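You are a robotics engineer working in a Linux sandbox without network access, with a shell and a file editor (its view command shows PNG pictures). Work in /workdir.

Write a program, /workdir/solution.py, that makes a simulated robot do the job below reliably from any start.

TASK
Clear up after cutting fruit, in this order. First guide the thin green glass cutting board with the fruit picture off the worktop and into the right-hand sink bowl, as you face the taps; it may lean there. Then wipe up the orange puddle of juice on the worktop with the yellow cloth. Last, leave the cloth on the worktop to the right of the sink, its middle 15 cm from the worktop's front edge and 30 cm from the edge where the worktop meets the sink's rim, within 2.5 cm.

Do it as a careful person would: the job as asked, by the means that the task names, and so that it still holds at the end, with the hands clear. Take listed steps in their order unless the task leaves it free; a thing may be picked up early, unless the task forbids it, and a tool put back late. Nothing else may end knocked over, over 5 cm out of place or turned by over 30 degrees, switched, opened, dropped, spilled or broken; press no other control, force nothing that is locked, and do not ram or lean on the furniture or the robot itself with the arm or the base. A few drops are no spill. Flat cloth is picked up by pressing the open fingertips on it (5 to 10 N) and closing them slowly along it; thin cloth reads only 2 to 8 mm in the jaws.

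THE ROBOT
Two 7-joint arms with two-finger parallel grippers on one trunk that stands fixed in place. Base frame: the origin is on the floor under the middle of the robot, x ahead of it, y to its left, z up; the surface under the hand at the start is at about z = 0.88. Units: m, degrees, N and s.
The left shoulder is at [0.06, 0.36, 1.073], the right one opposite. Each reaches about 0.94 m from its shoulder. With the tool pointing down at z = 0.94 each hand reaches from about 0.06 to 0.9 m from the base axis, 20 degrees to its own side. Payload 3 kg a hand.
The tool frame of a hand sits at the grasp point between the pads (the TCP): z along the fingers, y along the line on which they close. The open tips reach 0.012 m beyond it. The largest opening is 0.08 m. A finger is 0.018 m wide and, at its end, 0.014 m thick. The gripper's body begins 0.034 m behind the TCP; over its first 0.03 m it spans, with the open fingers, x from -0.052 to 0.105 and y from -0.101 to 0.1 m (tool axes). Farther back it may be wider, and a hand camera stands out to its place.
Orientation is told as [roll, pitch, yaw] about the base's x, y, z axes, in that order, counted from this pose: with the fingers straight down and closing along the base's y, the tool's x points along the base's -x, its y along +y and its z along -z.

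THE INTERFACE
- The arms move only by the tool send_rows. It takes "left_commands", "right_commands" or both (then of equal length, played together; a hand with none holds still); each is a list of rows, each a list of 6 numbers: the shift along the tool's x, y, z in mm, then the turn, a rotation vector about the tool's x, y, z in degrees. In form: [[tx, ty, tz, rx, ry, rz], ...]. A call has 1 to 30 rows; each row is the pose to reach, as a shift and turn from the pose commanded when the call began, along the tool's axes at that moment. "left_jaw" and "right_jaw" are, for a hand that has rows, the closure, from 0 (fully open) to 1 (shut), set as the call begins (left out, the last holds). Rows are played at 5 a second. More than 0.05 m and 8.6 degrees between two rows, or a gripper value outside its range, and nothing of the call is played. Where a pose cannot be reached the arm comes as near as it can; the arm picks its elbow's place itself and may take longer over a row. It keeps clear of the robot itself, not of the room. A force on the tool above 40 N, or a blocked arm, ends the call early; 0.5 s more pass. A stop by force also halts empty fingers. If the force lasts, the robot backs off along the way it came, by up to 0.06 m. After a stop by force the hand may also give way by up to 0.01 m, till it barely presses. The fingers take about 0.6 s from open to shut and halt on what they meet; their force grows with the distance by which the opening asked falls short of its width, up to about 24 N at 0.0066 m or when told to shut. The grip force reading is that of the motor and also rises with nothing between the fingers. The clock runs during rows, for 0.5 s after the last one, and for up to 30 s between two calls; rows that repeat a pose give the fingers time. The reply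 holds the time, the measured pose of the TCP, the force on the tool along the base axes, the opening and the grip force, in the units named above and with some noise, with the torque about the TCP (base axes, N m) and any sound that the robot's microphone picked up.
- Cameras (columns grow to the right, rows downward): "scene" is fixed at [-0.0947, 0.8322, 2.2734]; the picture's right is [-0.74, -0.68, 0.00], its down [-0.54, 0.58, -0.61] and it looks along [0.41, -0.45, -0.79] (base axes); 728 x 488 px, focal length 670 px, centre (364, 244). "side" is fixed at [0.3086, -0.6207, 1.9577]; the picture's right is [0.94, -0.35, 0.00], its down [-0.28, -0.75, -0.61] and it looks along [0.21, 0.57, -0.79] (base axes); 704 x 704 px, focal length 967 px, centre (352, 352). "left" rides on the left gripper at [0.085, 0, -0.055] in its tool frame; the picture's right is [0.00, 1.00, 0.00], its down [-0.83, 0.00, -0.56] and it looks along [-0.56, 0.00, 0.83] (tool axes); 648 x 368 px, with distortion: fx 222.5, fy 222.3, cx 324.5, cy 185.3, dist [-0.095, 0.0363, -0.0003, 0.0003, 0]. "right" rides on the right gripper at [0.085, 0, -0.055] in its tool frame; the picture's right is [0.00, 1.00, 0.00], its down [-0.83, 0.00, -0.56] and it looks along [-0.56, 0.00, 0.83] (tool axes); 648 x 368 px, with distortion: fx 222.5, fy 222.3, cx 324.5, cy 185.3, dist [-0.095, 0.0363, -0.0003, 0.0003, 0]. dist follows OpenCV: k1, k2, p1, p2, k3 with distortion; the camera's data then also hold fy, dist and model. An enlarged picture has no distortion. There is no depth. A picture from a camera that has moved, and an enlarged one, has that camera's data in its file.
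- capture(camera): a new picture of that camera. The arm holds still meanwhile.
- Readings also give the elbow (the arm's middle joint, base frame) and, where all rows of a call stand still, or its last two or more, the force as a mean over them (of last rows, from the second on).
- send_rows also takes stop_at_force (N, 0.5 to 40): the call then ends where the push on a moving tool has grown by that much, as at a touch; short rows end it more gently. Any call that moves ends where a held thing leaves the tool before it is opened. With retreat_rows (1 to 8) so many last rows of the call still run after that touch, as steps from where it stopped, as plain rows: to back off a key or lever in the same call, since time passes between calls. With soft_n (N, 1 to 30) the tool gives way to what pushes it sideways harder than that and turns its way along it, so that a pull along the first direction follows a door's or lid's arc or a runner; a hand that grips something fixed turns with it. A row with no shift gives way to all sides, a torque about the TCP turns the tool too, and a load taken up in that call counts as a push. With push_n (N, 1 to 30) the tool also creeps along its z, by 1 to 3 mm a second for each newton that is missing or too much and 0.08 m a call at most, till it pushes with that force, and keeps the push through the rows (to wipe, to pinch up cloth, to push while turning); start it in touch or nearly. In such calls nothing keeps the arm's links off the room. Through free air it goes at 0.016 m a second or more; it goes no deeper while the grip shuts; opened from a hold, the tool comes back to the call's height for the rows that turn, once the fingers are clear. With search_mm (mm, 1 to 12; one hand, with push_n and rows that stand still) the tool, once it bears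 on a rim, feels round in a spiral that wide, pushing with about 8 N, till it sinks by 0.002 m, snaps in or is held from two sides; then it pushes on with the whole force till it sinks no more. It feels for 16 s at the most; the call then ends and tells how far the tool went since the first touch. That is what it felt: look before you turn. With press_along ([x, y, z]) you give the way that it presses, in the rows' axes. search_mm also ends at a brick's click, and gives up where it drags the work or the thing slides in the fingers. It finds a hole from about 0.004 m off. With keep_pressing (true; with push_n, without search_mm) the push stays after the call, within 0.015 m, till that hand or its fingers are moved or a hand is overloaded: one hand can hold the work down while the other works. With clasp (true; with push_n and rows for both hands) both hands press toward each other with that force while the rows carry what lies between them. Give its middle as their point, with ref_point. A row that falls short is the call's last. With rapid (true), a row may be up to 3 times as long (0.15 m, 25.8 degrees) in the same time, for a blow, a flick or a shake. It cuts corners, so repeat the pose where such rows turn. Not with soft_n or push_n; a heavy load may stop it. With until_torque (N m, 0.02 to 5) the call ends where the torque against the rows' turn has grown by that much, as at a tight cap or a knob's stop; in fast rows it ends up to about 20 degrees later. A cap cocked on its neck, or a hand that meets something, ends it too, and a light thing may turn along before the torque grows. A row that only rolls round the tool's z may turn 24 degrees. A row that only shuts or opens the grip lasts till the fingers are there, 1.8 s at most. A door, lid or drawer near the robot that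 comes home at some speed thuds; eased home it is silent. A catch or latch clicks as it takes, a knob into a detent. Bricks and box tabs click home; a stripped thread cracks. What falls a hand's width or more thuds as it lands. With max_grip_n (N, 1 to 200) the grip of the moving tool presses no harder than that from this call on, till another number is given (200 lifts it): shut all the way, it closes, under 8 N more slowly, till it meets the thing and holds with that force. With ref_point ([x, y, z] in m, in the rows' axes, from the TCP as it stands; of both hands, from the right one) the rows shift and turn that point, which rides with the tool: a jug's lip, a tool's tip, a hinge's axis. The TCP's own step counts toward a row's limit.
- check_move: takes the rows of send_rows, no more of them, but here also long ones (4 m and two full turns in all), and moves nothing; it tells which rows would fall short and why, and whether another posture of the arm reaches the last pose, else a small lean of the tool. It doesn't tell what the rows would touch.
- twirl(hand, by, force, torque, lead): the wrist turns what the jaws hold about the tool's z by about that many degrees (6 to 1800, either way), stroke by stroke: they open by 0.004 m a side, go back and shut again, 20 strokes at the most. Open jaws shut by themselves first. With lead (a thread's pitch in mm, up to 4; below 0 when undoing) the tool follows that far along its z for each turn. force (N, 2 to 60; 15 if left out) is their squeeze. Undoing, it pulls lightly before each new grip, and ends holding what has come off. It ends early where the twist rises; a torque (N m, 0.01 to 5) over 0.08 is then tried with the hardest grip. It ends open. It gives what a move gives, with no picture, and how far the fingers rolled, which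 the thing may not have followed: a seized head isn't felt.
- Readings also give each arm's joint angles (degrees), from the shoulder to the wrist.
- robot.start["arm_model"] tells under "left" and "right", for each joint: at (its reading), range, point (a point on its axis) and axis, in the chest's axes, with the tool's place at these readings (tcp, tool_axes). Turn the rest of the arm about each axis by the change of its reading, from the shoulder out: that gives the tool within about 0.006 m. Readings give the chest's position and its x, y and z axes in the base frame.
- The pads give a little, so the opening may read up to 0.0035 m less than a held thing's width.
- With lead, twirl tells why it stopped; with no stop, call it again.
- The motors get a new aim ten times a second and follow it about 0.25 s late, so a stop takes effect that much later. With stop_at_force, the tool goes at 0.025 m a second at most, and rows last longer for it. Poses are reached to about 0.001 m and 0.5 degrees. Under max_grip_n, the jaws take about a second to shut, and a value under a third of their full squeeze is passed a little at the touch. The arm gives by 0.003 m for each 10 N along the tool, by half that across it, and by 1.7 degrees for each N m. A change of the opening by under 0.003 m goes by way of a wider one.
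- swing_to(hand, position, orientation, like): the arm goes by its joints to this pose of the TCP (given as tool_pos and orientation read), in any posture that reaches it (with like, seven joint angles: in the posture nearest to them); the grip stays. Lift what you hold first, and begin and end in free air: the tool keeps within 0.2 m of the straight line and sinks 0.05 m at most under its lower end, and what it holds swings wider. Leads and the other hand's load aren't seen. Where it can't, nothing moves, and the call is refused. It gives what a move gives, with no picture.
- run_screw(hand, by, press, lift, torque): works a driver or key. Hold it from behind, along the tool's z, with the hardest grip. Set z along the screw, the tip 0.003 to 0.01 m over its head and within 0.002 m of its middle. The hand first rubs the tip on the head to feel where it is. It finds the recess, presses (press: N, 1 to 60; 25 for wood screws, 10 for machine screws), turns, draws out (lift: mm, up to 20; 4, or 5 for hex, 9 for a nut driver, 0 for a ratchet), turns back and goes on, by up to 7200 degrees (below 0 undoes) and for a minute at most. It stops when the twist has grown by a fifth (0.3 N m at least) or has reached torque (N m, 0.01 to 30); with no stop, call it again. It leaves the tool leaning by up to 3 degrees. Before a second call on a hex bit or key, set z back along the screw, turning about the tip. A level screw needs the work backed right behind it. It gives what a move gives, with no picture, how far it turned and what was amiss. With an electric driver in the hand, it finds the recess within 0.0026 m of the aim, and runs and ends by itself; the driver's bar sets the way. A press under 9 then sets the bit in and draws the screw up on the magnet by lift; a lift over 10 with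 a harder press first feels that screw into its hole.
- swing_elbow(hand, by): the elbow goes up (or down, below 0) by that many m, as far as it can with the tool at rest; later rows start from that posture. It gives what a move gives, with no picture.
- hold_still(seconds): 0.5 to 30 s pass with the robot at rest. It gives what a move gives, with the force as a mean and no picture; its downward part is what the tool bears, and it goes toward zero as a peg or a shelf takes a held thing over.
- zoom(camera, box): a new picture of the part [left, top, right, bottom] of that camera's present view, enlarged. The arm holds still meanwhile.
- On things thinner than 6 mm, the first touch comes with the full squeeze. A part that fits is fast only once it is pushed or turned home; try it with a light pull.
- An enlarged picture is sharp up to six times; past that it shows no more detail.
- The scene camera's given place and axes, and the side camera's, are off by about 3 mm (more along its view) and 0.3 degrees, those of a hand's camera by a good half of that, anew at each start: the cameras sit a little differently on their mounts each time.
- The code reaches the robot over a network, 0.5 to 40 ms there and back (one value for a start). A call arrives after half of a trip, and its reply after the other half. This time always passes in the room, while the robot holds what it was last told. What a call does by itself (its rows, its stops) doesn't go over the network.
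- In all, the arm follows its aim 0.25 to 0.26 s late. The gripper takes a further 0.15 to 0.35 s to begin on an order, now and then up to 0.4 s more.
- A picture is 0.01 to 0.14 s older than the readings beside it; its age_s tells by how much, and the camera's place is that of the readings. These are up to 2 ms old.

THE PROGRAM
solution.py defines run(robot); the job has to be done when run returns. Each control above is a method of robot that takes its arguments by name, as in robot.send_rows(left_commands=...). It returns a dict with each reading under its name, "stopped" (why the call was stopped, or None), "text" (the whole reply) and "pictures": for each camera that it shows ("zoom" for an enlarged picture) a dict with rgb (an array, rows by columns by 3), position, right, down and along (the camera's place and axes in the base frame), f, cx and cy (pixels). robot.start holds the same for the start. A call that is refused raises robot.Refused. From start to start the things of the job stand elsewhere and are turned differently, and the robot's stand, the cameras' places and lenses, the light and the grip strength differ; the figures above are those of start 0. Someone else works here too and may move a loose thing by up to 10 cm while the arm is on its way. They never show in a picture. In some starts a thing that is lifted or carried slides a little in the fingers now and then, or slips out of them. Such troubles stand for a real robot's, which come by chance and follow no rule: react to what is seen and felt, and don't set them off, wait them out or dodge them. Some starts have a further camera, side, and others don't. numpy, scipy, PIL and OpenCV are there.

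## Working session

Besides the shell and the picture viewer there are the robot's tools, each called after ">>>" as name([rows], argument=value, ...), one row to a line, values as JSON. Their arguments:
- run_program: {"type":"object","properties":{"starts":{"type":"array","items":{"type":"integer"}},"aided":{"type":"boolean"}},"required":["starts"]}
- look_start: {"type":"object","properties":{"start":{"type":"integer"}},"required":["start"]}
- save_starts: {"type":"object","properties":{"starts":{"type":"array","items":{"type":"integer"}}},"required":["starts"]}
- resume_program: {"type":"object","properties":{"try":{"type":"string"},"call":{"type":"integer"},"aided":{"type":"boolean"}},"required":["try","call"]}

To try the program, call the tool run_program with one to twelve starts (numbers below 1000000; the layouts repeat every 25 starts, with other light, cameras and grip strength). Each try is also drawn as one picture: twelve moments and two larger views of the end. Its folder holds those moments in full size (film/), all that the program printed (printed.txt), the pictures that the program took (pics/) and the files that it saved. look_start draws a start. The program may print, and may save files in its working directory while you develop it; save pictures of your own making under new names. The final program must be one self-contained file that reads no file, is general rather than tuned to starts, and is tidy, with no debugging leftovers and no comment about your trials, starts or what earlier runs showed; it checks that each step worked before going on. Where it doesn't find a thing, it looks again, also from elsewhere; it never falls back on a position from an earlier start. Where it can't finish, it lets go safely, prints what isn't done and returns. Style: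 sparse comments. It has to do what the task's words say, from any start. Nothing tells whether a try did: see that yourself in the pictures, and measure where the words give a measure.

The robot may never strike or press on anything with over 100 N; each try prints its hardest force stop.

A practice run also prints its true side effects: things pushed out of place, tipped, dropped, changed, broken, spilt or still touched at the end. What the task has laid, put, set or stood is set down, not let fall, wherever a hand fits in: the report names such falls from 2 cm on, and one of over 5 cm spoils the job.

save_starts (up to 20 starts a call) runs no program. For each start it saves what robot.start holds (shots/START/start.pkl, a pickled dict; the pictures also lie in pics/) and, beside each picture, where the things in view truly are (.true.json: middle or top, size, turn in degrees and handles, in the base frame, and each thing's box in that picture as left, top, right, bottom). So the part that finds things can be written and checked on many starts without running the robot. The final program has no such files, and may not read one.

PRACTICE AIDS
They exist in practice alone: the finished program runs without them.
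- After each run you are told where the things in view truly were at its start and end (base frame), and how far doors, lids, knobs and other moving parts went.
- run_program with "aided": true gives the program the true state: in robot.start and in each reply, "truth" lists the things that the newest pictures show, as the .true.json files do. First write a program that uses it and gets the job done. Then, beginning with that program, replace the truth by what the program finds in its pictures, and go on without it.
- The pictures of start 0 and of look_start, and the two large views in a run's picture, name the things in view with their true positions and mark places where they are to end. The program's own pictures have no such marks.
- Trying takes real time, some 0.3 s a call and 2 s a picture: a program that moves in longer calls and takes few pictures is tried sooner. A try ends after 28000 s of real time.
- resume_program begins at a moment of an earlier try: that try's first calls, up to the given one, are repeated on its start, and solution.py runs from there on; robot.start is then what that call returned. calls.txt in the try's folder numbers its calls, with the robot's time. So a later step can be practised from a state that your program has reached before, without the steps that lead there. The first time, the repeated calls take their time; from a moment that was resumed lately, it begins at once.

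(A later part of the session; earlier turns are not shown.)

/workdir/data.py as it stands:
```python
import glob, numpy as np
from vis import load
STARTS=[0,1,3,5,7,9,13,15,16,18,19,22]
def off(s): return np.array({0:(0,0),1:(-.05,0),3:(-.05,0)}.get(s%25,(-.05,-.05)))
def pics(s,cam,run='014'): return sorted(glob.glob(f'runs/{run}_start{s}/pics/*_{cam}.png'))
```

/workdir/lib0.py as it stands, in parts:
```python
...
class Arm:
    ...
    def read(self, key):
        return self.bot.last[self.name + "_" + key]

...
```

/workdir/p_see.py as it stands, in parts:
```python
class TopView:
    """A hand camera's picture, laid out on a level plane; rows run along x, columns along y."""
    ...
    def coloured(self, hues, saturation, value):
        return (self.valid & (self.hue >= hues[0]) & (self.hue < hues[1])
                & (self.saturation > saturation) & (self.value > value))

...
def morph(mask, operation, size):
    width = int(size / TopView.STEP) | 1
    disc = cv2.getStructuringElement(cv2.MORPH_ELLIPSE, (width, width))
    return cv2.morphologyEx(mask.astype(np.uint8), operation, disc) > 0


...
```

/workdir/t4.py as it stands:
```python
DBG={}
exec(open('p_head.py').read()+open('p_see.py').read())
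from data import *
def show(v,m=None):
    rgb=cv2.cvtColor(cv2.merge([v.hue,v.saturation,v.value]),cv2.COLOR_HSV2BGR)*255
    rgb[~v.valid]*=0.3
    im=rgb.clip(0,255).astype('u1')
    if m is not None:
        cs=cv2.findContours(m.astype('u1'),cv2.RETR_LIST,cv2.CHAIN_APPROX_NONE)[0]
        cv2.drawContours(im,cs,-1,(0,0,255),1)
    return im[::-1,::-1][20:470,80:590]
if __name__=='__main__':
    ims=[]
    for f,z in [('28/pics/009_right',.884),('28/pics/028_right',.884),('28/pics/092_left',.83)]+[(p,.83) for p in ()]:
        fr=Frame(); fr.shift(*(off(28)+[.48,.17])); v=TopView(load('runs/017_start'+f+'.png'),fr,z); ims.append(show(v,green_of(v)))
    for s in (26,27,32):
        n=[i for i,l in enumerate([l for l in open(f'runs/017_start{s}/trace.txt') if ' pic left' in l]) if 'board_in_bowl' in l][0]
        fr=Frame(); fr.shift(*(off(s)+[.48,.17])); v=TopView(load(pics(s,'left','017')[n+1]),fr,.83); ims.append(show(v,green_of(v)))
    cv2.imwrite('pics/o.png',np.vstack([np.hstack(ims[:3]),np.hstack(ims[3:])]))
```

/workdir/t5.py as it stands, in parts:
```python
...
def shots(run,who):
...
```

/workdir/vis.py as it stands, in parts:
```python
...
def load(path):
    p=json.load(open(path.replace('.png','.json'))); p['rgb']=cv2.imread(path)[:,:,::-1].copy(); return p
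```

>>> run_program(starts=[33,34,35,36,37,38,39,40,41,42,50,51])

```text
start 33: the program ran to its end; ended at 187 s after 112 calls; force stops 0; side effects: none; picture: runs/018_start33/film.png
truly, at the start (base frame, m): glass cutting board middle [0.565, -0.191, 0.882], turned -90.0 degrees; right sink bowl top [0.732, 0.347, 0.727], turned -90.0 degrees; dish cloth middle [0.513, 0.321, 0.882]; sink side worktop top [0.6, -0.17, 0.88], turned -90.0 degrees; teacup middle [0.775, -0.3, 0.939], turned -20.0 degrees; teacup middle [0.775, -0.405, 0.939], turned 25.0 degrees; steel wool pad middle [0.937, -0.153, 0.893]; dish rack middle [0.858, -0.43, 0.946], turned -90.0 degrees; tea bag middle [0.608, -0.485, 0.891]; saucer middle [0.608, -0.485, 0.89], turned -90.0 degrees; drip tray middle [0.858, -0.43, 0.886], turned -90.0 degrees; tap spout middle [0.868, 0.473, 1.149], turned to 0.0 degrees (shut 0.0, open -100.0); tap lever middle [0.876, 0.439, 0.995], turned to -0.0 degrees (shut 0.0, open 25.0); filter tap handle middle [0.917, 0.091, 0.925], turned to 0.0 degrees (shut 0.0, open 90.0)
truly, at the end (base frame, m): glass cutting board middle [0.724, 0.339, 0.807], turned -4.0 degrees; right sink bowl top [0.732, 0.347, 0.727], turned -90.0 degrees; dish cloth middle [0.575, -0.174, 0.881]; sink side worktop top [0.6, -0.17, 0.88], turned -90.0 degrees; teacup middle [0.775, -0.3, 0.939], turned -20.0 degrees; tap spout middle [0.868, 0.473, 1.149], turned to 0.0 degrees (shut 0.0, open -100.0); teacup middle [0.775, -0.405, 0.939], turned 25.0 degrees; tap lever middle [0.876, 0.439, 0.995], turned to -0.0 degrees (shut 0.0, open 25.0); tea bag middle [0.608, -0.485, 0.891]; saucer middle [0.608, -0.485, 0.89], turned -90.0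 degrees; tap heat dial middle [0.893, 0.473, 0.976], turned to 0.0 degrees (shut -40.0, open 40.0); right burner knob middle [0.333, 0.648, 0.9], turned to 0.0 degrees (shut 0.0, open 180.0); dish rack middle [0.858, -0.43, 0.946], turned -90.0 degrees; steel wool pad middle [0.937, -0.153, 0.893]; green bottle lid middle [0.745, 0.697, 0.996], turned -90.0 degrees
truly, parts that move: tap spout turns from 0 (shut) to -100 (open) degrees: 0 at the start, 0 to 0 on the way, 0 at the end; tap lever turns from 0 (shut) to 25 (open) degrees: -0 at the start, -0 to -0 on the way, -0 at the end; filter tap handle turns from 0 (shut) to 90 (open) degrees: 0 at the start, 0 to 0 on the way, 0 at the end; right burner knob turns from 0 (shut) to 180 (open) degrees: 0 at the start, 0 to 0 on the way, 0 at the end; pan cupboard door turns from 0 (shut) to 95 (open) degrees: 0 at the start, 0 to 0 on the way, 0 at the end; tap heat dial turns from -40 (shut) to 40 (open) degrees: 0 at the start, 0 to 0 on the way, 0 at the end; sink cupboard door turns from 0 (shut) to 100 (open) degrees: 0 at the start, 0 to 0 on the way, 0 at the end; oven temperature dial turns from 0 (shut) to 260 (open) degrees: -0 at the start, -0 to -0 on the way, -0 at the end
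Done: the board is in the bowl, the juice is wiped up and the cloth lies at its place.

start 34: the program ran to its end; ended at 188 s after 110 calls; force stops 0; side effects: none; picture: runs/018_start34/film.png
truly, at the start (base frame, m): glass cutting board middle [0.565, -0.191, 0.882], turned -90.0 degrees; right sink bowl top [0.732, 0.346, 0.727], turned -90.0 degrees; dish cloth middle [0.513, 0.321, 0.882]; sink side worktop top [0.6, -0.17, 0.88], turned -90.0 degrees; tap spout middle [0.868, 0.473, 1.149], turned to 0.0 degrees (shut 0.0, open -100.0); teacup middle [0.775, -0.3, 0.939], turned -20.0 degrees; tap lever middle [0.876, 0.439, 0.995], turned to -0.0 degrees (shut 0.0, open 25.0); wire basket middle [0.982, 0.302, 1.345], turned -90.0 degrees; sponge middle [0.962, 0.194, 1.262]; tap heat dial middle [0.894, 0.473, 0.976], turned to 0.0 degrees (shut -40.0, open 40.0); sponge middle [0.97, 0.19, 1.292]; teacup middle [0.775, -0.405, 0.939], turned 25.0 degrees; steel wool pad middle [0.937, -0.153, 0.893]; filter tap handle middle [0.917, 0.091, 0.925], turned to 0.0 degrees (shut 0.0, open 90.0); tea bag middle [0.608, -0.485, 0.891]; saucer middle [0.608, -0.485, 0.89], turned -90.0 degrees
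truly, at the end (base frame, m): glass cutting board middle [0.725, 0.337, 0.807], turned -3.0 degrees; right sink bowl top [0.732, 0.346, 0.727], turned -90.0 degrees; dish cloth middle [0.577, -0.175, 0.881]; sink side worktop top [0.6, -0.17, 0.88], turned -90.0 degrees; teacup middle [0.775, -0.3, 0.939], turned -20.0 degrees; tap spout middle [0.868, 0.473, 1.149], turned to 0.0 degrees (shut 0.0, open -100.0); teacup middle [0.775, -0.405, 0.939], turned 25.0 degrees; tap lever middle [0.876, 0.439, 0.995], turned to -0.0 degrees (shut 0.0, open 25.0); tea bag middle [0.608, -0.485, 0.891]; saucer middle [0.608, -0.485, 0.89], turned -90.0 degrees; tap heat dial middle [0.894, 0.473, 0.976], turned to 0.0 degrees (shut -40.0, open 40.0); dish rack middle [0.858, -0.43, 0.946], turned -90.0 degrees; steel wool pad middle [0.937, -0.153, 0.893]; green bottle lid middle [0.745, 0.697, 0.996], turned -90.0 degrees
truly, parts that move: tap spout turns from 0 (shut) to -100 (open) degrees: 0 at the start, 0 to 0 on the way, 0 at the end; tap lever turns from 0 (shut) to 25 (open) degrees: -0 at the start, -0 to -0 on the way, -0 at the end; tap heat dial turns from -40 (shut) to 40 (open) degrees: 0 at the start, 0 to 0 on the way, 0 at the end; filter tap handle turns from 0 (shut) to 90 (open) degrees: 0 at the start, 0 to 0 on the way, 0 at the end; right burner knob turns from 0 (shut) to 180 (open) degrees: 0 at the start, 0 to 0 on the way, 0 at the end; pan cupboard door turns from 0 (shut) to 95 (open) degrees: 0 at the start, 0 to 0 on the way, 0 at the end; oven temperature dial turns from 0 (shut) to 260 (open) degrees: -0 at the start, -0 to -0 on the way, -0 at the end; sink cupboard door turns from 0 (shut) to 100 (open) degrees: 0 at the start, 0 to 0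 on the way, 0 at the end
Done: the board is in the bowl, the juice is wiped up and the cloth lies at its place.

start 35: the program ran to its end; ended at 22 s after 24 calls; force stops 0; side effects: none; picture: runs/018_start35/film.png
truly, at the start (base frame, m): glass cutting board middle [0.565, -0.191, 0.882], turned -90.0 degrees; right sink bowl top [0.732, 0.346, 0.727], turned -90.0 degrees; dish cloth middle [0.513, 0.321, 0.882]; sink side worktop top [0.6, -0.17, 0.88], turned -90.0 degrees; teacup middle [0.775, -0.3, 0.939], turned -20.0 degrees; teacup middle [0.775, -0.405, 0.939], turned 25.0 degrees; dish rack middle [0.858, -0.43, 0.946], turned -90.0 degrees; steel wool pad middle [0.937, -0.153, 0.893]; tea bag middle [0.608, -0.485, 0.891]; saucer middle [0.608, -0.485, 0.89], turned -90.0 degrees; drip tray middle [0.858, -0.43, 0.886], turned -90.0 degrees
truly, at the end (base frame, m): glass cutting board middle [0.565, -0.191, 0.882], turned -90.0 degrees; right sink bowl top [0.732, 0.346, 0.727], turned -90.0 degrees; dish cloth middle [0.513, 0.321, 0.882]; sink side worktop top [0.6, -0.17, 0.88], turned -90.0 degrees; teacup middle [0.775, -0.3, 0.939], turned -20.0 degrees; tap spout middle [0.868, 0.473, 1.149], turned to 0.0 degrees (shut 0.0, open -100.0); teacup middle [0.775, -0.405, 0.939], turned 25.0 degrees; tap lever middle [0.876, 0.439, 0.995], turned to -0.0 degrees (shut 0.0, open 25.0); tea bag middle [0.608, -0.485, 0.891]; saucer middle [0.608, -0.485, 0.89], turned -90.0 degrees; right burner knob middle [0.333, 0.648, 0.9], turned to 0.0 degrees (shut 0.0, open 180.0); steel wool pad middle [0.937, -0.153, 0.893]
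truly, parts that move: filter tap handle turns from 0 (shut) to 90 (open) degrees: 0 at the start, 0 to 0 on the way, 0 at the end; tap spout turns from 0 (shut) to -100 (open) degrees: 0 at the start, 0 to 0 on the way, 0 at the end; tap lever turns from 0 (shut) to 25 (open) degrees: -0 at the start, -0 to -0 on the way, -0 at the end; right burner knob turns from 0 (shut) to 180 (open) degrees: 0 at the start, 0 to 0 on the way, 0 at the end
Stopped: the board was not found lying on the worktop. Not done: putting the board in the bowl, wiping up the juice, laying the cloth at its place.

start 36: the program ran to its end; ended at 191 s after 111 calls; force stops 0; side effects: none; picture: runs/018_start36/film.png
truly, at the start (base frame, m): glass cutting board middle [0.565, -0.191, 0.882], turned -90.0 degrees; right sink bowl top [0.732, 0.346, 0.727], turned -90.0 degrees; dish cloth middle [0.513, 0.321, 0.882]; sink side worktop top [0.6, -0.17, 0.88], turned -90.0 degrees; teacup middle [0.775, -0.3, 0.939], turned -20.0 degrees; teacup middle [0.775, -0.405, 0.939], turned 25.0 degrees; tea bag middle [0.608, -0.485, 0.891]; saucer middle [0.608, -0.485, 0.89], turned -90.0 degrees; dish rack middle [0.858, -0.43, 0.946], turned -90.0 degrees; steel wool pad middle [0.937, -0.153, 0.893]; drip tray middle [0.858, -0.43, 0.886], turned -90.0 degrees
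truly, at the end (base frame, m): glass cutting board middle [0.725, 0.338, 0.807], turned -3.0 degrees; right sink bowl top [0.732, 0.346, 0.727], turned -90.0 degrees; dish cloth middle [0.574, -0.178, 0.881]; sink side worktop top [0.6, -0.17, 0.88], turned -90.0 degrees; teacup middle [0.775, -0.3, 0.939], turned -20.0 degrees; teacup middle [0.775, -0.405, 0.939], turned 25.0 degrees; tap lever middle [0.876, 0.439, 0.995], turned to -0.0 degrees (shut 0.0, open 25.0); tea bag middle [0.608, -0.485, 0.891]; saucer middle [0.608, -0.485, 0.89], turned -90.0 degrees; tap heat dial middle [0.894, 0.473, 0.976], turned to 0.0 degrees (shut -40.0, open 40.0); dish rack middle [0.858, -0.43, 0.946], turned -90.0 degrees; steel wool pad middle [0.937, -0.153, 0.893]
truly, parts that move: right burner knob turns from 0 (shut) to 180 (open) degrees: 0 at the start, 0 to 0 on the way, 0 at the end; filter tap handle turns from 0 (shut) to 90 (open) degrees: 0 at the start, 0 to 0 on the way, 0 at the end; pan cupboard door turns from 0 (shut) to 95 (open) degrees: 0 at the start, 0 to 0 on the way, 0 at the end; tap heat dial turns from -40 (shut) to 40 (open) degrees: 0 at the start, 0 to 0 on the way, 0 at the end; sink cupboard door turns from 0 (shut) to 100 (open) degrees: 0 at the start, 0 to 0 on the way, 0 at the end; tap spout turns from 0 (shut) to -100 (open) degrees: 0 at the start, 0 to 0 on the way, 0 at the end; tap lever turns from 0 (shut) to 25 (open) degrees: -0 at the start, -0 to -0 on the way, -0 at the end; oven temperature dial turns from 0 (shut) to 260 (open) degrees: -0 at the start, -0 to -0 on the way, -0 at the end
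Done: the board is in the bowl, the juice is wiped up and the cloth lies at its place.

start 37: the program ran to its end; ended at 194 s after 111 calls; force stops 0; side effects: none; picture: runs/018_start37/film.png
truly, at the start (base frame, m): glass cutting board middle [0.565, -0.191, 0.882], turned -90.0 degrees; right sink bowl top [0.732, 0.346, 0.727], turned -90.0 degrees; dish cloth middle [0.513, 0.321, 0.882]; sink side worktop top [0.6, -0.17, 0.88], turned -90.0 degrees; teacup middle [0.775, -0.3, 0.939], turned -20.0 degrees; teacup middle [0.775, -0.405, 0.939], turned 25.0 degrees; tap spout middle [0.868, 0.473, 1.149], turned to 0.0 degrees (shut 0.0, open -100.0); tap lever middle [0.876, 0.439, 0.995], turned to -0.0 degrees (shut 0.0, open 25.0); tea bag middle [0.608, -0.485, 0.891]; saucer middle [0.608, -0.485, 0.89], turned -90.0 degrees; tap heat dial middle [0.894, 0.473, 0.976], turned to 0.0 degrees (shut -40.0, open 40.0); dish rack middle [0.858, -0.43, 0.946], turned -90.0 degrees; drip tray middle [0.858, -0.43, 0.886], turned -90.0 degrees; steel wool pad middle [0.937, -0.153, 0.893]; green bottle lid middle [0.745, 0.697, 0.996], turned -90.0 degrees; teaspoon middle [0.605, -0.595, 0.887], turned -18.0 degrees
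truly, at the end (base frame, m): glass cutting board middle [0.724, 0.339, 0.807], turned -3.0 degrees; right sink bowl top [0.732, 0.346, 0.727], turned -90.0 degrees; dish cloth middle [0.576, -0.176, 0.882]; sink side worktop top [0.6, -0.17, 0.88], turned -90.0 degrees; teacup middle [0.775, -0.3, 0.939], turned -20.0 degrees; teacup middle [0.775, -0.405, 0.939], turned 25.0 degrees; tap spout middle [0.868, 0.473, 1.149], turned to 0.0 degrees (shut 0.0, open -100.0); tap lever middle [0.876, 0.439, 0.995], turned to -0.0 degrees (shut 0.0, open 25.0); tea bag middle [0.608, -0.485, 0.891]; saucer middle [0.608, -0.485, 0.89], turned -90.0 degrees; tap heat dial middle [0.894, 0.473, 0.976], turned to 0.0 degrees (shut -40.0, open 40.0); dish rack middle [0.858, -0.43, 0.946], turned -90.0 degrees; steel wool pad middle [0.937, -0.153, 0.893]
truly, parts that move: tap spout turns from 0 (shut) to -100 (open) degrees: 0 at the start, 0 to 0 on the way, 0 at the end; tap lever turns from 0 (shut) to 25 (open) degrees: -0 at the start, -0 to -0 on the way, -0 at the end; tap heat dial turns from -40 (shut) to 40 (open) degrees: 0 at the start, 0 to 0 on the way, 0 at the end; filter tap handle turns from 0 (shut) to 90 (open) degrees: 0 at the start, 0 to 0 on the way, 0 at the end; pan cupboard door turns from 0 (shut) to 95 (open) degrees: 0 at the start, 0 to 0 on the way, 0 at the end; right burner knob turns from 0 (shut) to 180 (open) degrees: 0 at the start, 0 to 0 on the way, 0 at the end; oven temperature dial turns from 0 (shut) to 260 (open) degrees: -0 at the start, -0 to -0 on the way, -0 at the end; sink cupboard door turns from 0 (shut) to 100 (open) degrees: 0 at the start, 0 to 0 on the way, 0 at the end
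Done: the board is in the bowl, the juice is wiped up and the cloth lies at its place.

start 38: the program ran to its end; ended at 193 s after 115 calls; force stops 0; side effects: none; picture: runs/018_start38/film.png
truly, at the start (base frame, m): glass cutting board middle [0.565, -0.191, 0.882], turned -90.0 degrees; right sink bowl top [0.732, 0.347, 0.727], turned -90.0 degrees; dish cloth middle [0.513, 0.321, 0.882]; sink side worktop top [0.6, -0.17, 0.88], turned -90.0 degrees; tap spout middle [0.868, 0.473, 1.149], turned to 0.0 degrees (shut 0.0, open -100.0); tap lever middle [0.876, 0.439, 0.995], turned to -0.0 degrees (shut 0.0, open 25.0); tap heat dial middle [0.893, 0.473, 0.976], turned to 0.0 degrees (shut -40.0, open 40.0); teacup middle [0.775, -0.3, 0.939], turned -20.0 degrees; green bottle lid middle [0.745, 0.697, 0.996], turned -90.0 degrees; teacup middle [0.775, -0.405, 0.939], turned 25.0 degrees; tea bag middle [0.608, -0.485, 0.891]; right burner knob middle [0.333, 0.648, 0.9], turned to 0.0 degrees (shut 0.0, open 180.0); saucer middle [0.608, -0.485, 0.89], turned -90.0 degrees; wire basket middle [0.982, 0.302, 1.345], turned -90.0 degrees; glass bottle middle [0.745, 0.697, 0.863], turned -90.0 degrees; sponge middle [0.962, 0.194, 1.262]
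truly, at the end (base frame, m): glass cutting board middle [0.724, 0.337, 0.807], turned -4.0 degrees; right sink bowl top [0.732, 0.347, 0.727], turned -90.0 degrees; dish cloth middle [0.574, -0.174, 0.881]; sink side worktop top [0.6, -0.17, 0.88], turned -90.0 degrees; teacup middle [0.775, -0.3, 0.939], turned -20.0 degrees; tap spout middle [0.868, 0.473, 1.149], turned to 0.0 degrees (shut 0.0, open -100.0); teacup middle [0.775, -0.405, 0.939], turned 25.0 degrees; tap lever middle [0.876, 0.439, 0.995], turned to -0.0 degrees (shut 0.0, open 25.0); tea bag middle [0.608, -0.485, 0.891]; saucer middle [0.608, -0.485, 0.89], turned -90.0 degrees; tap heat dial middle [0.893, 0.473, 0.976], turned to 0.0 degrees (shut -40.0, open 40.0); dish rack middle [0.858, -0.43, 0.946], turned -90.0 degrees; right burner knob middle [0.333, 0.648, 0.9], turned to 0.0 degrees (shut 0.0, open 180.0); steel wool pad middle [0.937, -0.153, 0.893]
truly, parts that move: tap spout turns from 0 (shut) to -100 (open) degrees: 0 at the start, 0 to 0 on the way, 0 at the end; tap lever turns from 0 (shut) to 25 (open) degrees: -0 at the start, -0 to -0 on the way, -0 at the end; tap heat dial turns from -40 (shut) to 40 (open) degrees: 0 at the start, 0 to 0 on the way, 0 at the end; right burner knob turns from 0 (shut) to 180 (open) degrees: 0 at the start, 0 to 0 on the way, 0 at the end; filter tap handle turns from 0 (shut) to 90 (open) degrees: 0 at the start, 0 to 0 on the way, 0 at the end; pan cupboard door turns from 0 (shut) to 95 (open) degrees: 0 at the start, 0 to 0 on the way, 0 at the end; back burner knob turns from 0 (shut) to 180 (open) degrees: 0 at the start, 0 to 0 on the way, 0 at the end; sink cupboard door turns from 0 (shut) to 100 (open) degrees: 0 at the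 start, 0 to 0 on the way, 0 at the end
Done: the board is in the bowl, the juice is wiped up and the cloth lies at its place.

start 39: the program ran to its end; ended at 133 s after 84 calls; force stops 0; side effects: yellow cloth was laid on the spill, not wiped over it; picture: runs/018_start39/film.png
truly, at the start (base frame, m): glass cutting board middle [0.565, -0.191, 0.882], turned -90.0 degrees; right sink bowl top [0.732, 0.347, 0.727], turned -90.0 degrees; dish cloth middle [0.513, 0.321, 0.882]; sink side worktop top [0.6, -0.17, 0.88], turned -90.0 degrees; teacup middle [0.775, -0.3, 0.939], turned -20.0 degrees; tap spout middle [0.868, 0.473, 1.149], turned to 0.0 degrees (shut 0.0, open -100.0); tap lever middle [0.876, 0.439, 0.995], turned to -0.0 degrees (shut 0.0, open 25.0); teacup middle [0.775, -0.405, 0.939], turned 25.0 degrees; tap heat dial middle [0.893, 0.473, 0.976], turned to 0.0 degrees (shut -40.0, open 40.0); tea bag middle [0.608, -0.485, 0.891]; saucer middle [0.608, -0.485, 0.89], turned -90.0 degrees; wire basket middle [0.982, 0.302, 1.345], turned -90.0 degrees; sponge middle [0.962, 0.194, 1.262]; green bottle lid middle [0.745, 0.697, 0.996], turned -90.0 degrees; steel wool pad middle [0.937, -0.153, 0.893]
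truly, at the end (base frame, m): glass cutting board middle [0.727, 0.34, 0.808], turned -2.0 degrees; right sink bowl top [0.732, 0.347, 0.727], turned -90.0 degrees; dish cloth middle [0.465, 0.323, 0.882]; sink side worktop top [0.6, -0.17, 0.88], turned -90.0 degrees; tap heat dial middle [0.893, 0.473, 0.976], turned to 0.0 degrees (shut -40.0, open 40.0); right burner knob middle [0.333, 0.648, 0.9], turned to 0.0 degrees (shut 0.0, open 180.0)
truly, parts that move: tap spout turns from 0 (shut) to -100 (open) degrees: 0 at the start, 0 to 0 on the way, 0 at the end; tap lever turns from 0 (shut) to 25 (open) degrees: -0 at the start, -0 to -0 on the way, -0 at the end; tap heat dial turns from -40 (shut) to 40 (open) degrees: 0 at the start, 0 to 0 on the way, 0 at the end; filter tap handle turns from 0 (shut) to 90 (open) degrees: 0 at the start, 0 to 0 on the way, 0 at the end; pan cupboard door turns from 0 (shut) to 95 (open) degrees: 0 at the start, 0 to 0 on the way, 0 at the end; right burner knob turns from 0 (shut) to 180 (open) degrees: 0 at the start, 0 to 0 on the way, 0 at the end; sink cupboard door turns from 0 (shut) to 100 (open) degrees: 0 at the start, 0 to 0 on the way, 0 at the end; back burner knob turns from 0 (shut) to 180 (open) degrees: 0 at the start, 0 to 0 on the way, 0 at the end
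Stopped: the board was not found lying on the worktop. Not done: putting the board in the bowl, wiping up the juice, laying the cloth at its place.

start 40: the program ran to its end; ended at 190 s after 113 calls; force stops 0; side effects: none; picture: runs/018_start40/film.png
truly, at the start (base frame, m): glass cutting board middle [0.565, -0.191, 0.882], turned -90.0 degrees; right sink bowl top [0.732, 0.347, 0.727], turned -90.0 degrees; dish cloth middle [0.513, 0.321, 0.882]; sink side worktop top [0.6, -0.17, 0.88], turned -90.0 degrees; teacup middle [0.775, -0.3, 0.939], turned -20.0 degrees; teacup middle [0.775, -0.405, 0.939], turned 25.0 degrees; tea bag middle [0.608, -0.485, 0.891]; saucer middle [0.608, -0.485, 0.89], turned -90.0 degrees; tap lever middle [0.876, 0.439, 0.995], turned to -0.0 degrees (shut 0.0, open 25.0); tap spout middle [0.868, 0.473, 1.149], turned to 0.0 degrees (shut 0.0, open -100.0)
truly, at the end (base frame, m): glass cutting board middle [0.727, 0.339, 0.808], turned -3.0 degrees; right sink bowl top [0.732, 0.347, 0.727], turned -90.0 degrees; dish cloth middle [0.574, -0.176, 0.881]; sink side worktop top [0.6, -0.17, 0.88], turned -90.0 degrees; teacup middle [0.775, -0.3, 0.939], turned -20.0 degrees; teacup middle [0.775, -0.405, 0.939], turned 25.0 degrees; tap spout middle [0.868, 0.473, 1.149], turned to 0.0 degrees (shut 0.0, open -100.0); tap lever middle [0.876, 0.439, 0.995], turned to -0.0 degrees (shut 0.0, open 25.0); tea bag middle [0.608, -0.485, 0.891]; saucer middle [0.608, -0.485, 0.89], turned -90.0 degrees; tap heat dial middle [0.893, 0.473, 0.976], turned to 0.0 degrees (shut -40.0, open 40.0); dish rack middle [0.858, -0.43, 0.946], turned -90.0 degrees; steel wool pad middle [0.937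, -0.153, 0.893]
truly, parts that move: tap lever turns from 0 (shut) to 25 (open) degrees: -0 at the start, -0 to -0 on the way, -0 at the end; tap spout turns from 0 (shut) to -100 (open) degrees: 0 at the start, 0 to 0 on the way, 0 at the end; right burner knob turns from 0 (shut) to 180 (open) degrees: 0 at the start, 0 to 0 on the way, 0 at the end; filter tap handle turns from 0 (shut) to 90 (open) degrees: 0 at the start, 0 to 0 on the way, 0 at the end; tap heat dial turns from -40 (shut) to 40 (open) degrees: 0 at the start, 0 to 0 on the way, 0 at the end; pan cupboard door turns from 0 (shut) to 95 (open) degrees: 0 at the start, 0 to 0 on the way, 0 at the end; back burner knob turns from 0 (shut) to 180 (open) degrees: 0 at the start, 0 to 0 on the way, 0 at the end; sink cupboard door turns from 0 (shut) to 100 (open) degrees: 0 at the start, 0 to 0 on the way, 0 at the end
Done: the board is in the bowl, the juice is wiped up and the cloth lies at its place.

start 41: the program ran to its end; ended at 190 s after 112 calls; force stops 0; side effects: none; picture: runs/018_start41/film.png
truly, at the start (base frame, m): glass cutting board middle [0.565, -0.191, 0.882], turned -90.0 degrees; right sink bowl top [0.732, 0.346, 0.727], turned -90.0 degrees; dish cloth middle [0.513, 0.321, 0.882]; sink side worktop top [0.6, -0.17, 0.88], turned -90.0 degrees; teacup middle [0.775, -0.3, 0.939], turned -20.0 degrees; teacup middle [0.775, -0.405, 0.939], turned 25.0 degrees; steel wool pad middle [0.937, -0.153, 0.893]; tap spout middle [0.868, 0.473, 1.149], turned to 0.0 degrees (shut 0.0, open -100.0); tea bag middle [0.608, -0.485, 0.891]
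truly, at the end (base frame, m): glass cutting board middle [0.725, 0.338, 0.807], turned -3.0 degrees; right sink bowl top [0.732, 0.346, 0.727], turned -90.0 degrees; dish cloth middle [0.577, -0.175, 0.881]; sink side worktop top [0.6, -0.17, 0.88], turned -90.0 degrees; teacup middle [0.775, -0.3, 0.939], turned -20.0 degrees; tap spout middle [0.868, 0.473, 1.149], turned to 0.0 degrees (shut 0.0, open -100.0); teacup middle [0.775, -0.405, 0.939], turned 25.0 degrees; tap lever middle [0.876, 0.439, 0.995], turned to -0.0 degrees (shut 0.0, open 25.0); tea bag middle [0.608, -0.485, 0.891]; saucer middle [0.608, -0.485, 0.89], turned -90.0 degrees; tap heat dial middle [0.894, 0.473, 0.976], turned to 0.0 degrees (shut -40.0, open 40.0); dish rack middle [0.858, -0.43, 0.946], turned -90.0 degrees; right burner knob middle [0.333, 0.648, 0.9], turned to 0.0 degrees (shut 0.0, open 180.0); steel wool pad middle [0.937, -0.153, 0.893]
truly, parts that move: tap spout turns from 0 (shut) to -100 (open) degrees: 0 at the start, 0 to 0 on the way, 0 at the end; filter tap handle turns from 0 (shut) to 90 (open) degrees: 0 at the start, 0 to 0 on the way, 0 at the end; tap lever turns from 0 (shut) to 25 (open) degrees: -0 at the start, -0 to -0 on the way, -0 at the end; tap heat dial turns from -40 (shut) to 40 (open) degrees: 0 at the start, 0 to 0 on the way, 0 at the end; right burner knob turns from 0 (shut) to 180 (open) degrees: 0 at the start, 0 to 0 on the way, 0 at the end; back burner knob turns from 0 (shut) to 180 (open) degrees: 0 at the start, 0 to 0 on the way, 0 at the end; oven temperature dial turns from 0 (shut) to 260 (open) degrees: -0 at the start, -0 to -0 on the way, -0 at the end; sink cupboard door turns from 0 (shut) to 100 (open) degrees: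 0 at the start, 0 to 0 on the way, 0 at the end
Done: the board is in the bowl, the juice is wiped up and the cloth lies at its place.

start 42: the program ran to its end; ended at 432 s after 255 calls; force stops 0; side effects: none; picture: runs/018_start42/film.png
truly, at the start (base frame, m): glass cutting board middle [0.565, -0.191, 0.882], turned -90.0 degrees; right sink bowl top [0.732, 0.347, 0.727], turned -90.0 degrees; dish cloth middle [0.513, 0.321, 0.882]; sink side worktop top [0.6, -0.17, 0.88], turned -90.0 degrees; teacup middle [0.775, -0.3, 0.939], turned -20.0 degrees; steel wool pad middle [0.937, -0.153, 0.893]; teacup middle [0.775, -0.405, 0.939], turned 25.0 degrees; filter tap handle middle [0.917, 0.091, 0.925], turned to 0.0 degrees (shut 0.0, open 90.0); dish rack middle [0.858, -0.43, 0.946], turned -90.0 degrees; tap lever middle [0.876, 0.439, 0.995], turned to -0.0 degrees (shut 0.0, open 25.0); tap spout middle [0.868, 0.473, 1.149], turned to 0.0 degrees (shut 0.0, open -100.0); drip tray middle [0.858, -0.43, 0.886], turned -90.0 degrees; tea bag middle [0.608, -0.485, 0.891]; saucer middle [0.608, -0.485, 0.89], turned -90.0 degrees; tap heat dial middle [0.893, 0.473, 0.976], turned to 0.0 degrees (shut -40.0, open 40.0)
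truly, at the end (base frame, m): glass cutting board middle [0.729, 0.336, 0.81], turned -2.0 degrees; right sink bowl top [0.732, 0.347, 0.727], turned -90.0 degrees; dish cloth middle [0.579, -0.183, 0.882]; sink side worktop top [0.6, -0.17, 0.88], turned -90.0 degrees; tea bag middle [0.608, -0.485, 0.891]; saucer middle [0.608, -0.485, 0.89], turned -90.0 degrees; teaspoon middle [0.605, -0.595, 0.887], turned -18.0 degrees; mug middle [0.635, -0.695, 0.927], turned 170.0 degrees; teacup middle [0.775, -0.405, 0.939], turned 25.0 degrees; filter tap handle middle [0.917, 0.091, 0.925], turned to 0.0 degrees (shut 0.0, open 90.0); teacup middle [0.775, -0.3, 0.939], turned -20.0 degrees; mug middle [0.665, -0.795, 0.927], turned -155.0 degrees
truly, parts that move: filter tap handle turns from 0 (shut) to 90 (open) degrees: 0 at the start, 0 to 0 on the way, 0 at the end; tap lever turns from 0 (shut) to 25 (open) degrees: -0 at the start, -0 to -0 on the way, -0 at the end; tap spout turns from 0 (shut) to -100 (open) degrees: 0 at the start, 0 to 0 on the way, 0 at the end; tap heat dial turns from -40 (shut) to 40 (open) degrees: 0 at the start, 0 to 0 on the way, 0 at the end; pan cupboard door turns from 0 (shut) to 95 (open) degrees: 0 at the start, 0 to 0 on the way, 0 at the end; right burner knob turns from 0 (shut) to 180 (open) degrees: 0 at the start, 0 to 0 on the way, 0 at the end; oven temperature dial turns from 0 (shut) to 260 (open) degrees: -0 at the start, -0 to -0 on the way, -0 at the end; sink cupboard door turns from 0 (shut) to 100 (open) degrees: 0 at the start, 0 to 0 on the way, 0 at the end
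Stopped: some juice is left. Not done: wiping up the juice, laying the cloth at its place.

start 50: the program ran to its end; ended at 191 s after 113 calls; force stops 0; side effects: none; picture: runs/018_start50/film.png
truly, at the start (base frame, m): glass cutting board middle [0.615, -0.141, 0.882], turned -90.0 degrees; right sink bowl top [0.782, 0.397, 0.727], turned -90.0 degrees; dish cloth middle [0.563, 0.371, 0.882]; sink side worktop top [0.65, -0.12, 0.88], turned -90.0 degrees; teaspoon middle [0.655, -0.545, 0.887], turned -18.0 degrees; mug middle [0.685, -0.645, 0.927], turned 170.0 degrees; tea bag middle [0.658, -0.435, 0.891]; saucer middle [0.658, -0.435, 0.89], turned -90.0 degrees; sugar jar lid middle [0.65, -0.85, 0.987], turned -105.0 degrees; cutlery drawer middle [0.548, -0.665, 0.743], slid to 0.0 (shut 0.0, open 0.4); mug middle [0.715, -0.745, 0.927], turned -155.0 degrees; sugar jar middle [0.65, -0.85, 0.934], turned -105.0 degrees; right burner knob middle [0.383, 0.698, 0.9], turned to 0.0 degrees (shut 0.0, open 180.0)
truly, at the end (base frame, m): glass cutting board middle [0.775, 0.388, 0.807], turned -3.0 degrees; right sink bowl top [0.782, 0.397, 0.727], turned -90.0 degrees; dish cloth middle [0.627, -0.126, 0.881]; sink side worktop top [0.65, -0.12, 0.88], turned -90.0 degrees; teacup middle [0.825, -0.25, 0.939], turned -20.0 degrees; tap spout middle [0.918, 0.523, 1.149], turned to 0.0 degrees (shut 0.0, open -100.0); teacup middle [0.825, -0.355, 0.939], turned 25.0 degrees; tap lever middle [0.926, 0.489, 0.995], turned to -0.0 degrees (shut 0.0, open 25.0); tea bag middle [0.658, -0.435, 0.891]; saucer middle [0.658, -0.435, 0.89], turned -90.0 degrees; tap heat dial middle [0.943, 0.523, 0.976], turned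 to 0.0 degrees (shut -40.0, open 40.0); dish rack middle [0.908, -0.38, 0.946], turned -90.0 degrees; right burner knob middle [0.383, 0.698, 0.9], turned to 0.0 degrees (shut 0.0, open 180.0); steel wool pad middle [0.987, -0.103, 0.893]
truly, parts that move: cutlery drawer slides from 0 (shut) to 400 (open) mm: 0 at the start, 0 to 0 on the way, 0 at the end; right burner knob turns from 0 (shut) to 180 (open) degrees: 0 at the start, 0 to 0 on the way, 0 at the end; kettle lid turns from 0 (shut) to 82 (open) degrees: -0 at the start, -0 to -0 on the way, -0 at the end; kettle switch turns from 0 (shut) to 14 (open) degrees: 0 at the start, 0 to 0 on the way, 0 at the end; tap spout turns from 0 (shut) to -100 (open) degrees: 0 at the start, 0 to 0 on the way, 0 at the end; tap lever turns from 0 (shut) to 25 (open) degrees: -0 at the start, -0 to -0 on the way, -0 at the end; tap heat dial turns from -40 (shut) to 40 (open) degrees: 0 at the start, 0 to 0 on the way, 0 at the end; filter tap handle turns from 0 (shut) to 90 (open) degrees: 0 at the start, 0 to 0 on the way, 0 at the end
Done: the board is in the bowl, the juice is wiped up and the cloth lies at its place.

start 51: the program ran to its end; ended at 188 s after 115 calls; force stops 0; side effects: none; picture: runs/018_start51/film.png
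truly, at the start (base frame, m): glass cutting board middle [0.565, -0.141, 0.882], turned -90.0 degrees; right sink bowl top [0.732, 0.396, 0.727], turned -90.0 degrees; dish cloth middle [0.513, 0.371, 0.882]; sink side worktop top [0.6, -0.12, 0.88], turned -90.0 degrees; teacup middle [0.775, -0.25, 0.939], turned -20.0 degrees; teacup middle [0.775, -0.355, 0.939], turned 25.0 degrees; tap spout middle [0.868, 0.523, 1.149], turned to 0.0 degrees (shut 0.0, open -100.0); tap lever middle [0.876, 0.489, 0.995], turned to -0.0 degrees (shut 0.0, open 25.0); tea bag middle [0.608, -0.435, 0.891]; saucer middle [0.608, -0.435, 0.89], turned -90.0 degrees; steel wool pad middle [0.937, -0.103, 0.893]; tap heat dial middle [0.894, 0.523, 0.976], turned to 0.0 degrees (shut -40.0, open 40.0); dish rack middle [0.858, -0.38, 0.946], turned -90.0 degrees; green bottle lid middle [0.745, 0.747, 0.996], turned -90.0 degrees; right burner knob middle [0.333, 0.698, 0.9], turned to 0.0 degrees (shut 0.0, open 180.0); drip tray middle [0.858, -0.38, 0.886], turned -90.0 degrees
truly, at the end (base frame, m): glass cutting board middle [0.724, 0.389, 0.807], turned -4.0 degrees; right sink bowl top [0.732, 0.396, 0.727], turned -90.0 degrees; dish cloth middle [0.575, -0.127, 0.881]; sink side worktop top [0.6, -0.12, 0.88], turned -90.0 degrees; teacup middle [0.775, -0.25, 0.939], turned -20.0 degrees; tap spout middle [0.868, 0.523, 1.149], turned to 0.0 degrees (shut 0.0, open -100.0); teacup middle [0.775, -0.355, 0.939], turned 25.0 degrees; tap lever middle [0.876, 0.489, 0.995], turned to -0.0 degrees (shut 0.0, open 25.0); tea bag middle [0.608, -0.435, 0.891]; saucer middle [0.608, -0.435, 0.89], turned -90.0 degrees; tap heat dial middle [0.894, 0.523, 0.976], turned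 to 0.0 degrees (shut -40.0, open 40.0); right burner knob middle [0.333, 0.698, 0.9], turned to 0.0 degrees (shut 0.0, open 180.0); dish rack middle [0.858, -0.38, 0.946], turned -90.0 degrees; steel wool pad middle [0.937, -0.103, 0.893]; green bottle lid middle [0.745, 0.747, 0.996], turned -90.0 degrees
truly, parts that move: tap spout turns from 0 (shut) to -100 (open) degrees: 0 at the start, 0 to 0 on the way, 0 at the end; tap lever turns from 0 (shut) to 25 (open) degrees: -0 at the start, -0 to -0 on the way, -0 at the end; tap heat dial turns from -40 (shut) to 40 (open) degrees: 0 at the start, 0 to 0 on the way, 0 at the end; right burner knob turns from 0 (shut) to 180 (open) degrees: 0 at the start, 0 to 0 on the way, 0 at the end; filter tap handle turns from 0 (shut) to 90 (open) degrees: 0 at the start, 0 to 0 on the way, 0 at the end; pan cupboard door turns from 0 (shut) to 95 (open) degrees: 0 at the start, 0 to 0 on the way, 0 at the end; back burner knob turns from 0 (shut) to 180 (open) degrees: 0 at the start, 0 to 0 on the way, 0 at the end; oven temperature dial turns from 0 (shut) to 260 (open) degrees: -0 at the start, -0 to -0 on the way, -0 at the end
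Done: the board is in the bowl, the juice is wiped up and the cloth lies at its place.
```

```bash
cd /workdir; grep -h "find_\|FRAME" runs/018_start35/trace.txt | sed 's/np.float64//g' | cut -c1-150; echo; grep -h "green_in\|FRAME" runs/018_start39/trace.txt; echo; grep -h "find_juice\|FRAME" runs/018_start42/trace.txt; grep -h "green_in" runs/018*/trace.txt | sed 's/np.float64//g' | cut -c1-60 | tr '\n' ' '; grep -h "cloth_unmoved" runs/018*/trace.txt | sed 's/.*float64(//' | cut -c1-4 | sort | tr '\n' ' '
cat > t9.py <<'E'
exec(open('t5.py').read().split("if __name__")[0])
from t4 import show
ims=[]
def add(s,who,k,z,m):
    fr,o=shots(f'runs/018_start{s}',who); v=TopView(load(o[k][2]),fr,z); ims.append(cv2.resize(show(v,m(v)),(425,375)))
g=lambda v: morph(morph(v.coloured((80, 210), 0.15, 0.3), cv2.MORPH_OPEN, 0.004), cv2.MORPH_CLOSE, 0.012)
add(35,'locate_board',0,.884,g); add(35,'locate_board',2,.884,g)
add(39,'board_in_bowl',0,.83,g); add(39,'board_in_bowl',1,.83,g)
o=lambda v: v.coloured((12, 41), 0.33, 0.22)
add(42,'locate_juice',0,.88,o); add(42,'locate_juice',1,.88,o)
cv2.imwrite('pics/o.png',np.vstack([np.hstack(ims[i:i+3]) for i in range(0,len(ims),3)]))
E
python3 t9.py
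```

```text
     find_front_edge [0.4266, 0.2865] {'front': (0.9179538325437232)}
     find_front_edge [0.0028, -0.1146] {'front': (0.7437692575274318)}
     find_rim 0.11886954230955595 {'rim': ((0.03321275721213525), (0.012465000743654996))}
     find_front_edge [-0.0001, -0.0] {'front': (0.7992445452667165)}
     find_rim 0.11825667519940272 {'rim': ((0.03434160252007272), (0.010438409685693872))}
FRAME [0.4289 0.1183 0.    ] 0.17
     find_board None {'board': (array([0.03, 0.27, 0.04, 0.05]), (1.589))}
     find_board None {'board': (array([0.13, 0.04, 0.  , 0.91]), (1.175))}
     find_board None {'board': (array([0.  , 0.45, 0.04, 0.21]), (1.625))}
     find_board None {'board': (array([0.01, 0.39, 0.64, 0.11]), (1.246))}
     find_board None {'board': (array([0.07, 0.49, 0.04, 0.05]), (1.391))}
     find_board None {'board': (array([0.08, 0.27, 0.  , 0.22]), (1.46))}

FRAME [0.4274 0.1227 0.    ] -0.11
     green_in_bowl True {'inbowl': np.float64(0.06657075)}
     green_in_bowl True {'inbowl': np.float64(0.058862250000000005)}

FRAME [0.4297 0.12   0.    ] -0.06
     find_juice (2539, [0.087, -0.109], [0.157, 0.05]) 
     find_juice (296, [0.097, -0.032], [0.121, 0.037]) 
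     find_juice (321, [0.021, 0.123], [0.068, 0.15]) 
     find_juice (300, [0.02, 0.122], [0.066, 0.149]) 
     find_juice (347, [0.021, 0.121], [0.069, 0.149]) 
     green_in_bowl True {'inbowl': (0.02043)}      green_in_bowl True {'inbowl': (0.023157)}      green_in_bowl True {'inbowl': (0.026082)}      green_in_bowl True {'inbowl': (0.022725000000000002)}      green_in_bowl True {'inbowl': (0.01948275)}      green_in_bowl True {'inbowl': (0.06657075)}      green_in_bowl True {'inbowl': (0.058862250000000005)}      green_in_bowl True {'inbowl': (0.01748025)}      green_in_bowl True {'inbowl': (0.02623725)}      green_in_bowl True {'inbowl': (0.0116685)}      green_in_bowl True {'inbowl': (0.0238995)}      green_in_bowl True {'inbowl': (0.02572875)} 0.82 0.83 0.85 0.85 0.86 0.86 0.86 0.86 0.86 0.86 0.87 0.87 0.87 0.87 0.87 0.87 0.87 0.88 0.88 0.88 0.88 0.88 0.88 0.88 0.88 0.89 0.89 0.89 0.89 0.89 0.89 0.89 0.89 0.90 0.90 0.90 0.91 0.91 0.91 0.91 0.91 0.91 0.92 0.92 0.92 0.92 0.92 0.92 0.92 0.93 0.93 0.94 0.97 
```

View /workdir/pics/o.png

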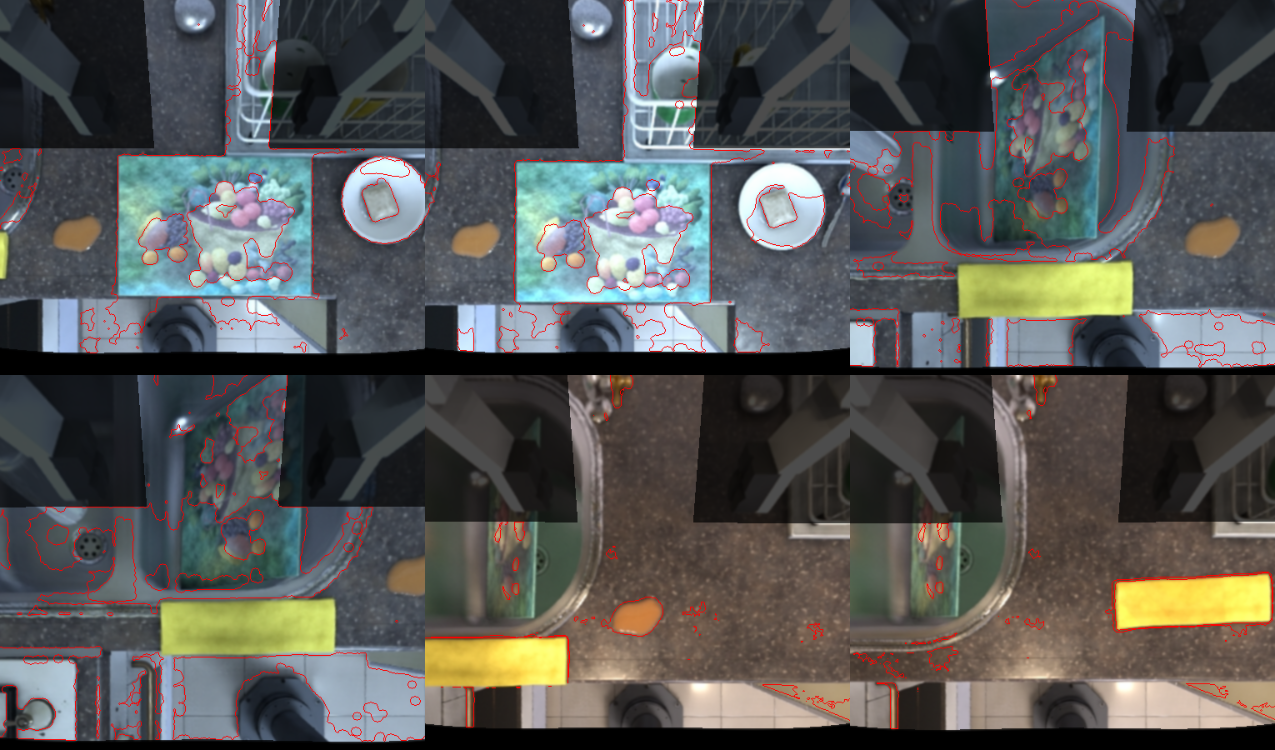

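```bash
cd /workdir && cat > t10.py <<'E'
exec(open('t5.py').read().split("if __name__")[0])
for run in sorted(glob.glob('runs/01[78]*')):
    fr,o=shots(run,'look_at')
    line=run[9:]+' '
    for cam in ('left','right'):
        W=[];A=[]
        for n,w,f in o:
            if not f.endswith(cam+'.png') or 'survey' in w: continue
            v=TopView(load(f),fr)
            m=v.valid&(v.x>0.17)&(v.x<0.25)&(v.y>-0.12)&(v.y<-0.02)
            c=np.dstack([v.log[...,0]-v.log[...,1],v.log[...,2]-v.log[...,1],v.log[...,1]])
            if m.sum()>1000 : W.append(np.median(c[m],0))
            A.append(np.median(c[v.valid],0))
        p=load(f'{run}/pics/000_{cam}.png')['rgb']; l=np.log(p/255+.03); s0=np.median(np.dstack([l[...,0]-l[...,1],l[...,2]-l[...,1]])[:260].reshape(-1,2),0)
        f2=lambda a:' '.join('%5.2f'%x for x in a)
        line+=f'| {cam[0]} top {f2(np.median(W,0))} sd {f2(np.std(W,0))} all {f2(np.median(A,0)[:2])} s0 {f2(s0)} '
    print(line)
E
python3 t10.py
```

```text
start25 | l top  0.06  0.05 -1.34 sd  0.00  0.01  0.10 all  0.01  0.05 s0  0.01  0.05 | r top  0.10 -0.00 -1.49 sd  0.00  0.00  0.07 all  0.06  0.01 s0  0.02  0.01 
start26 | l top  0.09 -0.05 -1.50 sd  0.00  0.01  0.10 all  0.05 -0.04 s0  0.05 -0.04 | r top  0.07 -0.05 -1.38 sd  0.00  0.00  0.07 all  0.04 -0.03 s0  0.02 -0.02 
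start27 | l top  0.05  0.01 -1.22 sd  0.00  0.01  0.07 all  0.01  0.01 s0  0.01  0.01 | r top  0.07 -0.01 -1.41 sd  0.00  0.00  0.05 all  0.03  0.00 s0  0.00  0.00 
start28 | l top  0.01 -0.01 -1.30 sd  0.00  0.01  0.12 all -0.04  0.00 s0 -0.04  0.01 | r top  0.16 -0.09 -1.43 sd  0.00  0.00  0.09 all  0.12 -0.07 s0  0.09 -0.07 
start29 | l top  0.07  0.02 -1.42 sd  0.00  0.01  0.08 all  0.02  0.02 s0  0.01  0.04 | r top  0.07 -0.01 -1.37 sd  0.00  0.00  0.09 all  0.04  0.00 s0  0.00  0.01 
start30 | l top  0.03  0.01 -1.26 sd  0.01  0.01  0.06 all -0.01  0.01 s0 -0.01  0.01 | r top  0.04  0.02 -1.37 sd  0.00  0.00  0.04 all  0.02  0.03 s0 -0.03  0.03 
start31 | l top  0.07  0.01 -1.34 sd  0.00  0.01  0.07 all  0.03  0.01 s0  0.02  0.02 | r top  0.10 -0.03 -1.48 sd  0.00  0.00  0.01 all  0.07 -0.01 s0  0.02 -0.02 
start32 | l top  0.10 -0.07 -1.41 sd  0.01  0.01  0.10 all  0.05 -0.06 s0  0.05 -0.05 | r top  0.10 -0.03 -1.21 sd  0.00  0.00  0.15 all  0.07 -0.01 s0  0.04 -0.01 
start33 | l top  0.09 -0.02 -1.17 sd  0.01  0.01  0.11 all  0.06 -0.02 s0  0.05 -0.01 | r top  0.06 -0.03 -1.24 sd  0.00  0.00  0.04 all  0.04 -0.02 s0 -0.01 -0.01 
start34 | l top  0.08 -0.01 -1.29 sd  0.01  0.01  0.09 all  0.04 -0.01 s0  0.02  0.02 | r top  0.10 -0.04 -1.33 sd  0.00  0.00  0.05 all  0.08 -0.03 s0  0.04 -0.03 
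numpy/_core/fromnumeric.py:3860: RuntimeWarning: Mean of empty slice.
  return _methods._mean(a, axis=axis, dtype=dtype,
numpy/_core/_methods.py:144: RuntimeWarning: invalid value encountered in scalar divide
  ret = ret.dtype.type(ret / rcount)
Traceback (most recent call last):
  File "/workdir/t10.py", line 16, in <module>
    line+=f'| {cam[0]} top {f2(np.median(W,0))} sd {f2(np.std(W,0))} all {f2(np.median(A,0)[:2])} s0 {f2(s0)} '
                            ~~^^^^^^^^^^^^^^^^
  File "/workdir/t10.py", line 15, in <lambda>
    f2=lambda a:' '.join('%5.2f'%x for x in a)
                                            ^
TypeError: 'numpy.float64' object is not iterable
```

```bash
cd /workdir && sed -i "s#runs/01\[78\]\*#runs/018*#; s#^        p=load#        if not W: W=[np.zeros(3)]; A=A or W\n        p=load#" t10.py && python3 t10.py | tail -10 | sed 's/sd [ 0-9.-]*all/all/g'
```

```text
start35 | l top  0.00  0.00  0.00 all  0.00  0.00 s0  0.00  0.04 | r top -0.05  0.09 -1.15 all -0.09  0.09 s0 -0.11  0.10 
start36 | l top  0.06  0.02 -1.43 all  0.03  0.02 s0  0.02  0.02 | r top  0.07 -0.00 -1.24 all  0.05  0.02 s0  0.01  0.02 
start37 | l top  0.07 -0.01 -1.27 all  0.04 -0.01 s0  0.02  0.01 | r top  0.12 -0.05 -1.33 all  0.10 -0.03 s0  0.05 -0.03 
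start38 | l top  0.08 -0.02 -1.24 all  0.05 -0.02 s0  0.03  0.01 | r top  0.15 -0.06 -1.31 all  0.13 -0.04 s0  0.10 -0.04 
start39 | l top -0.07  0.10 -1.17 all -0.11  0.09 s0 -0.11  0.10 | r top -0.00  0.06 -1.29 all -0.02  0.07 s0 -0.06  0.08 
start40 | l top  0.12 -0.10 -1.31 all  0.08 -0.10 s0  0.07 -0.09 | r top  0.16 -0.09 -1.22 all  0.13 -0.07 s0  0.09 -0.07 
start41 | l top  0.06  0.02 -1.40 all  0.03  0.02 s0  0.02  0.02 | r top  0.04  0.01 -1.24 all  0.02  0.02 s0 -0.03  0.03 
start42 | l top  0.17 -0.12 -1.19 all  0.14 -0.11 s0  0.10 -0.10 | r top  0.10 -0.09 -1.13 all  0.07 -0.07 s0  0.01 -0.06 
start50 | l top  0.07  0.03 -1.46 all  0.04  0.02 s0  0.03  0.03 | r top  0.11 -0.03 -1.30 all  0.09 -0.02 s0  0.09 -0.02 
start51 | l top  0.07 -0.01 -1.34 all  0.03 -0.00 s0  0.03  0.00 | r top  0.10 -0.06 -1.46 all  0.08 -0.04 s0  0.02 -0.04 
```

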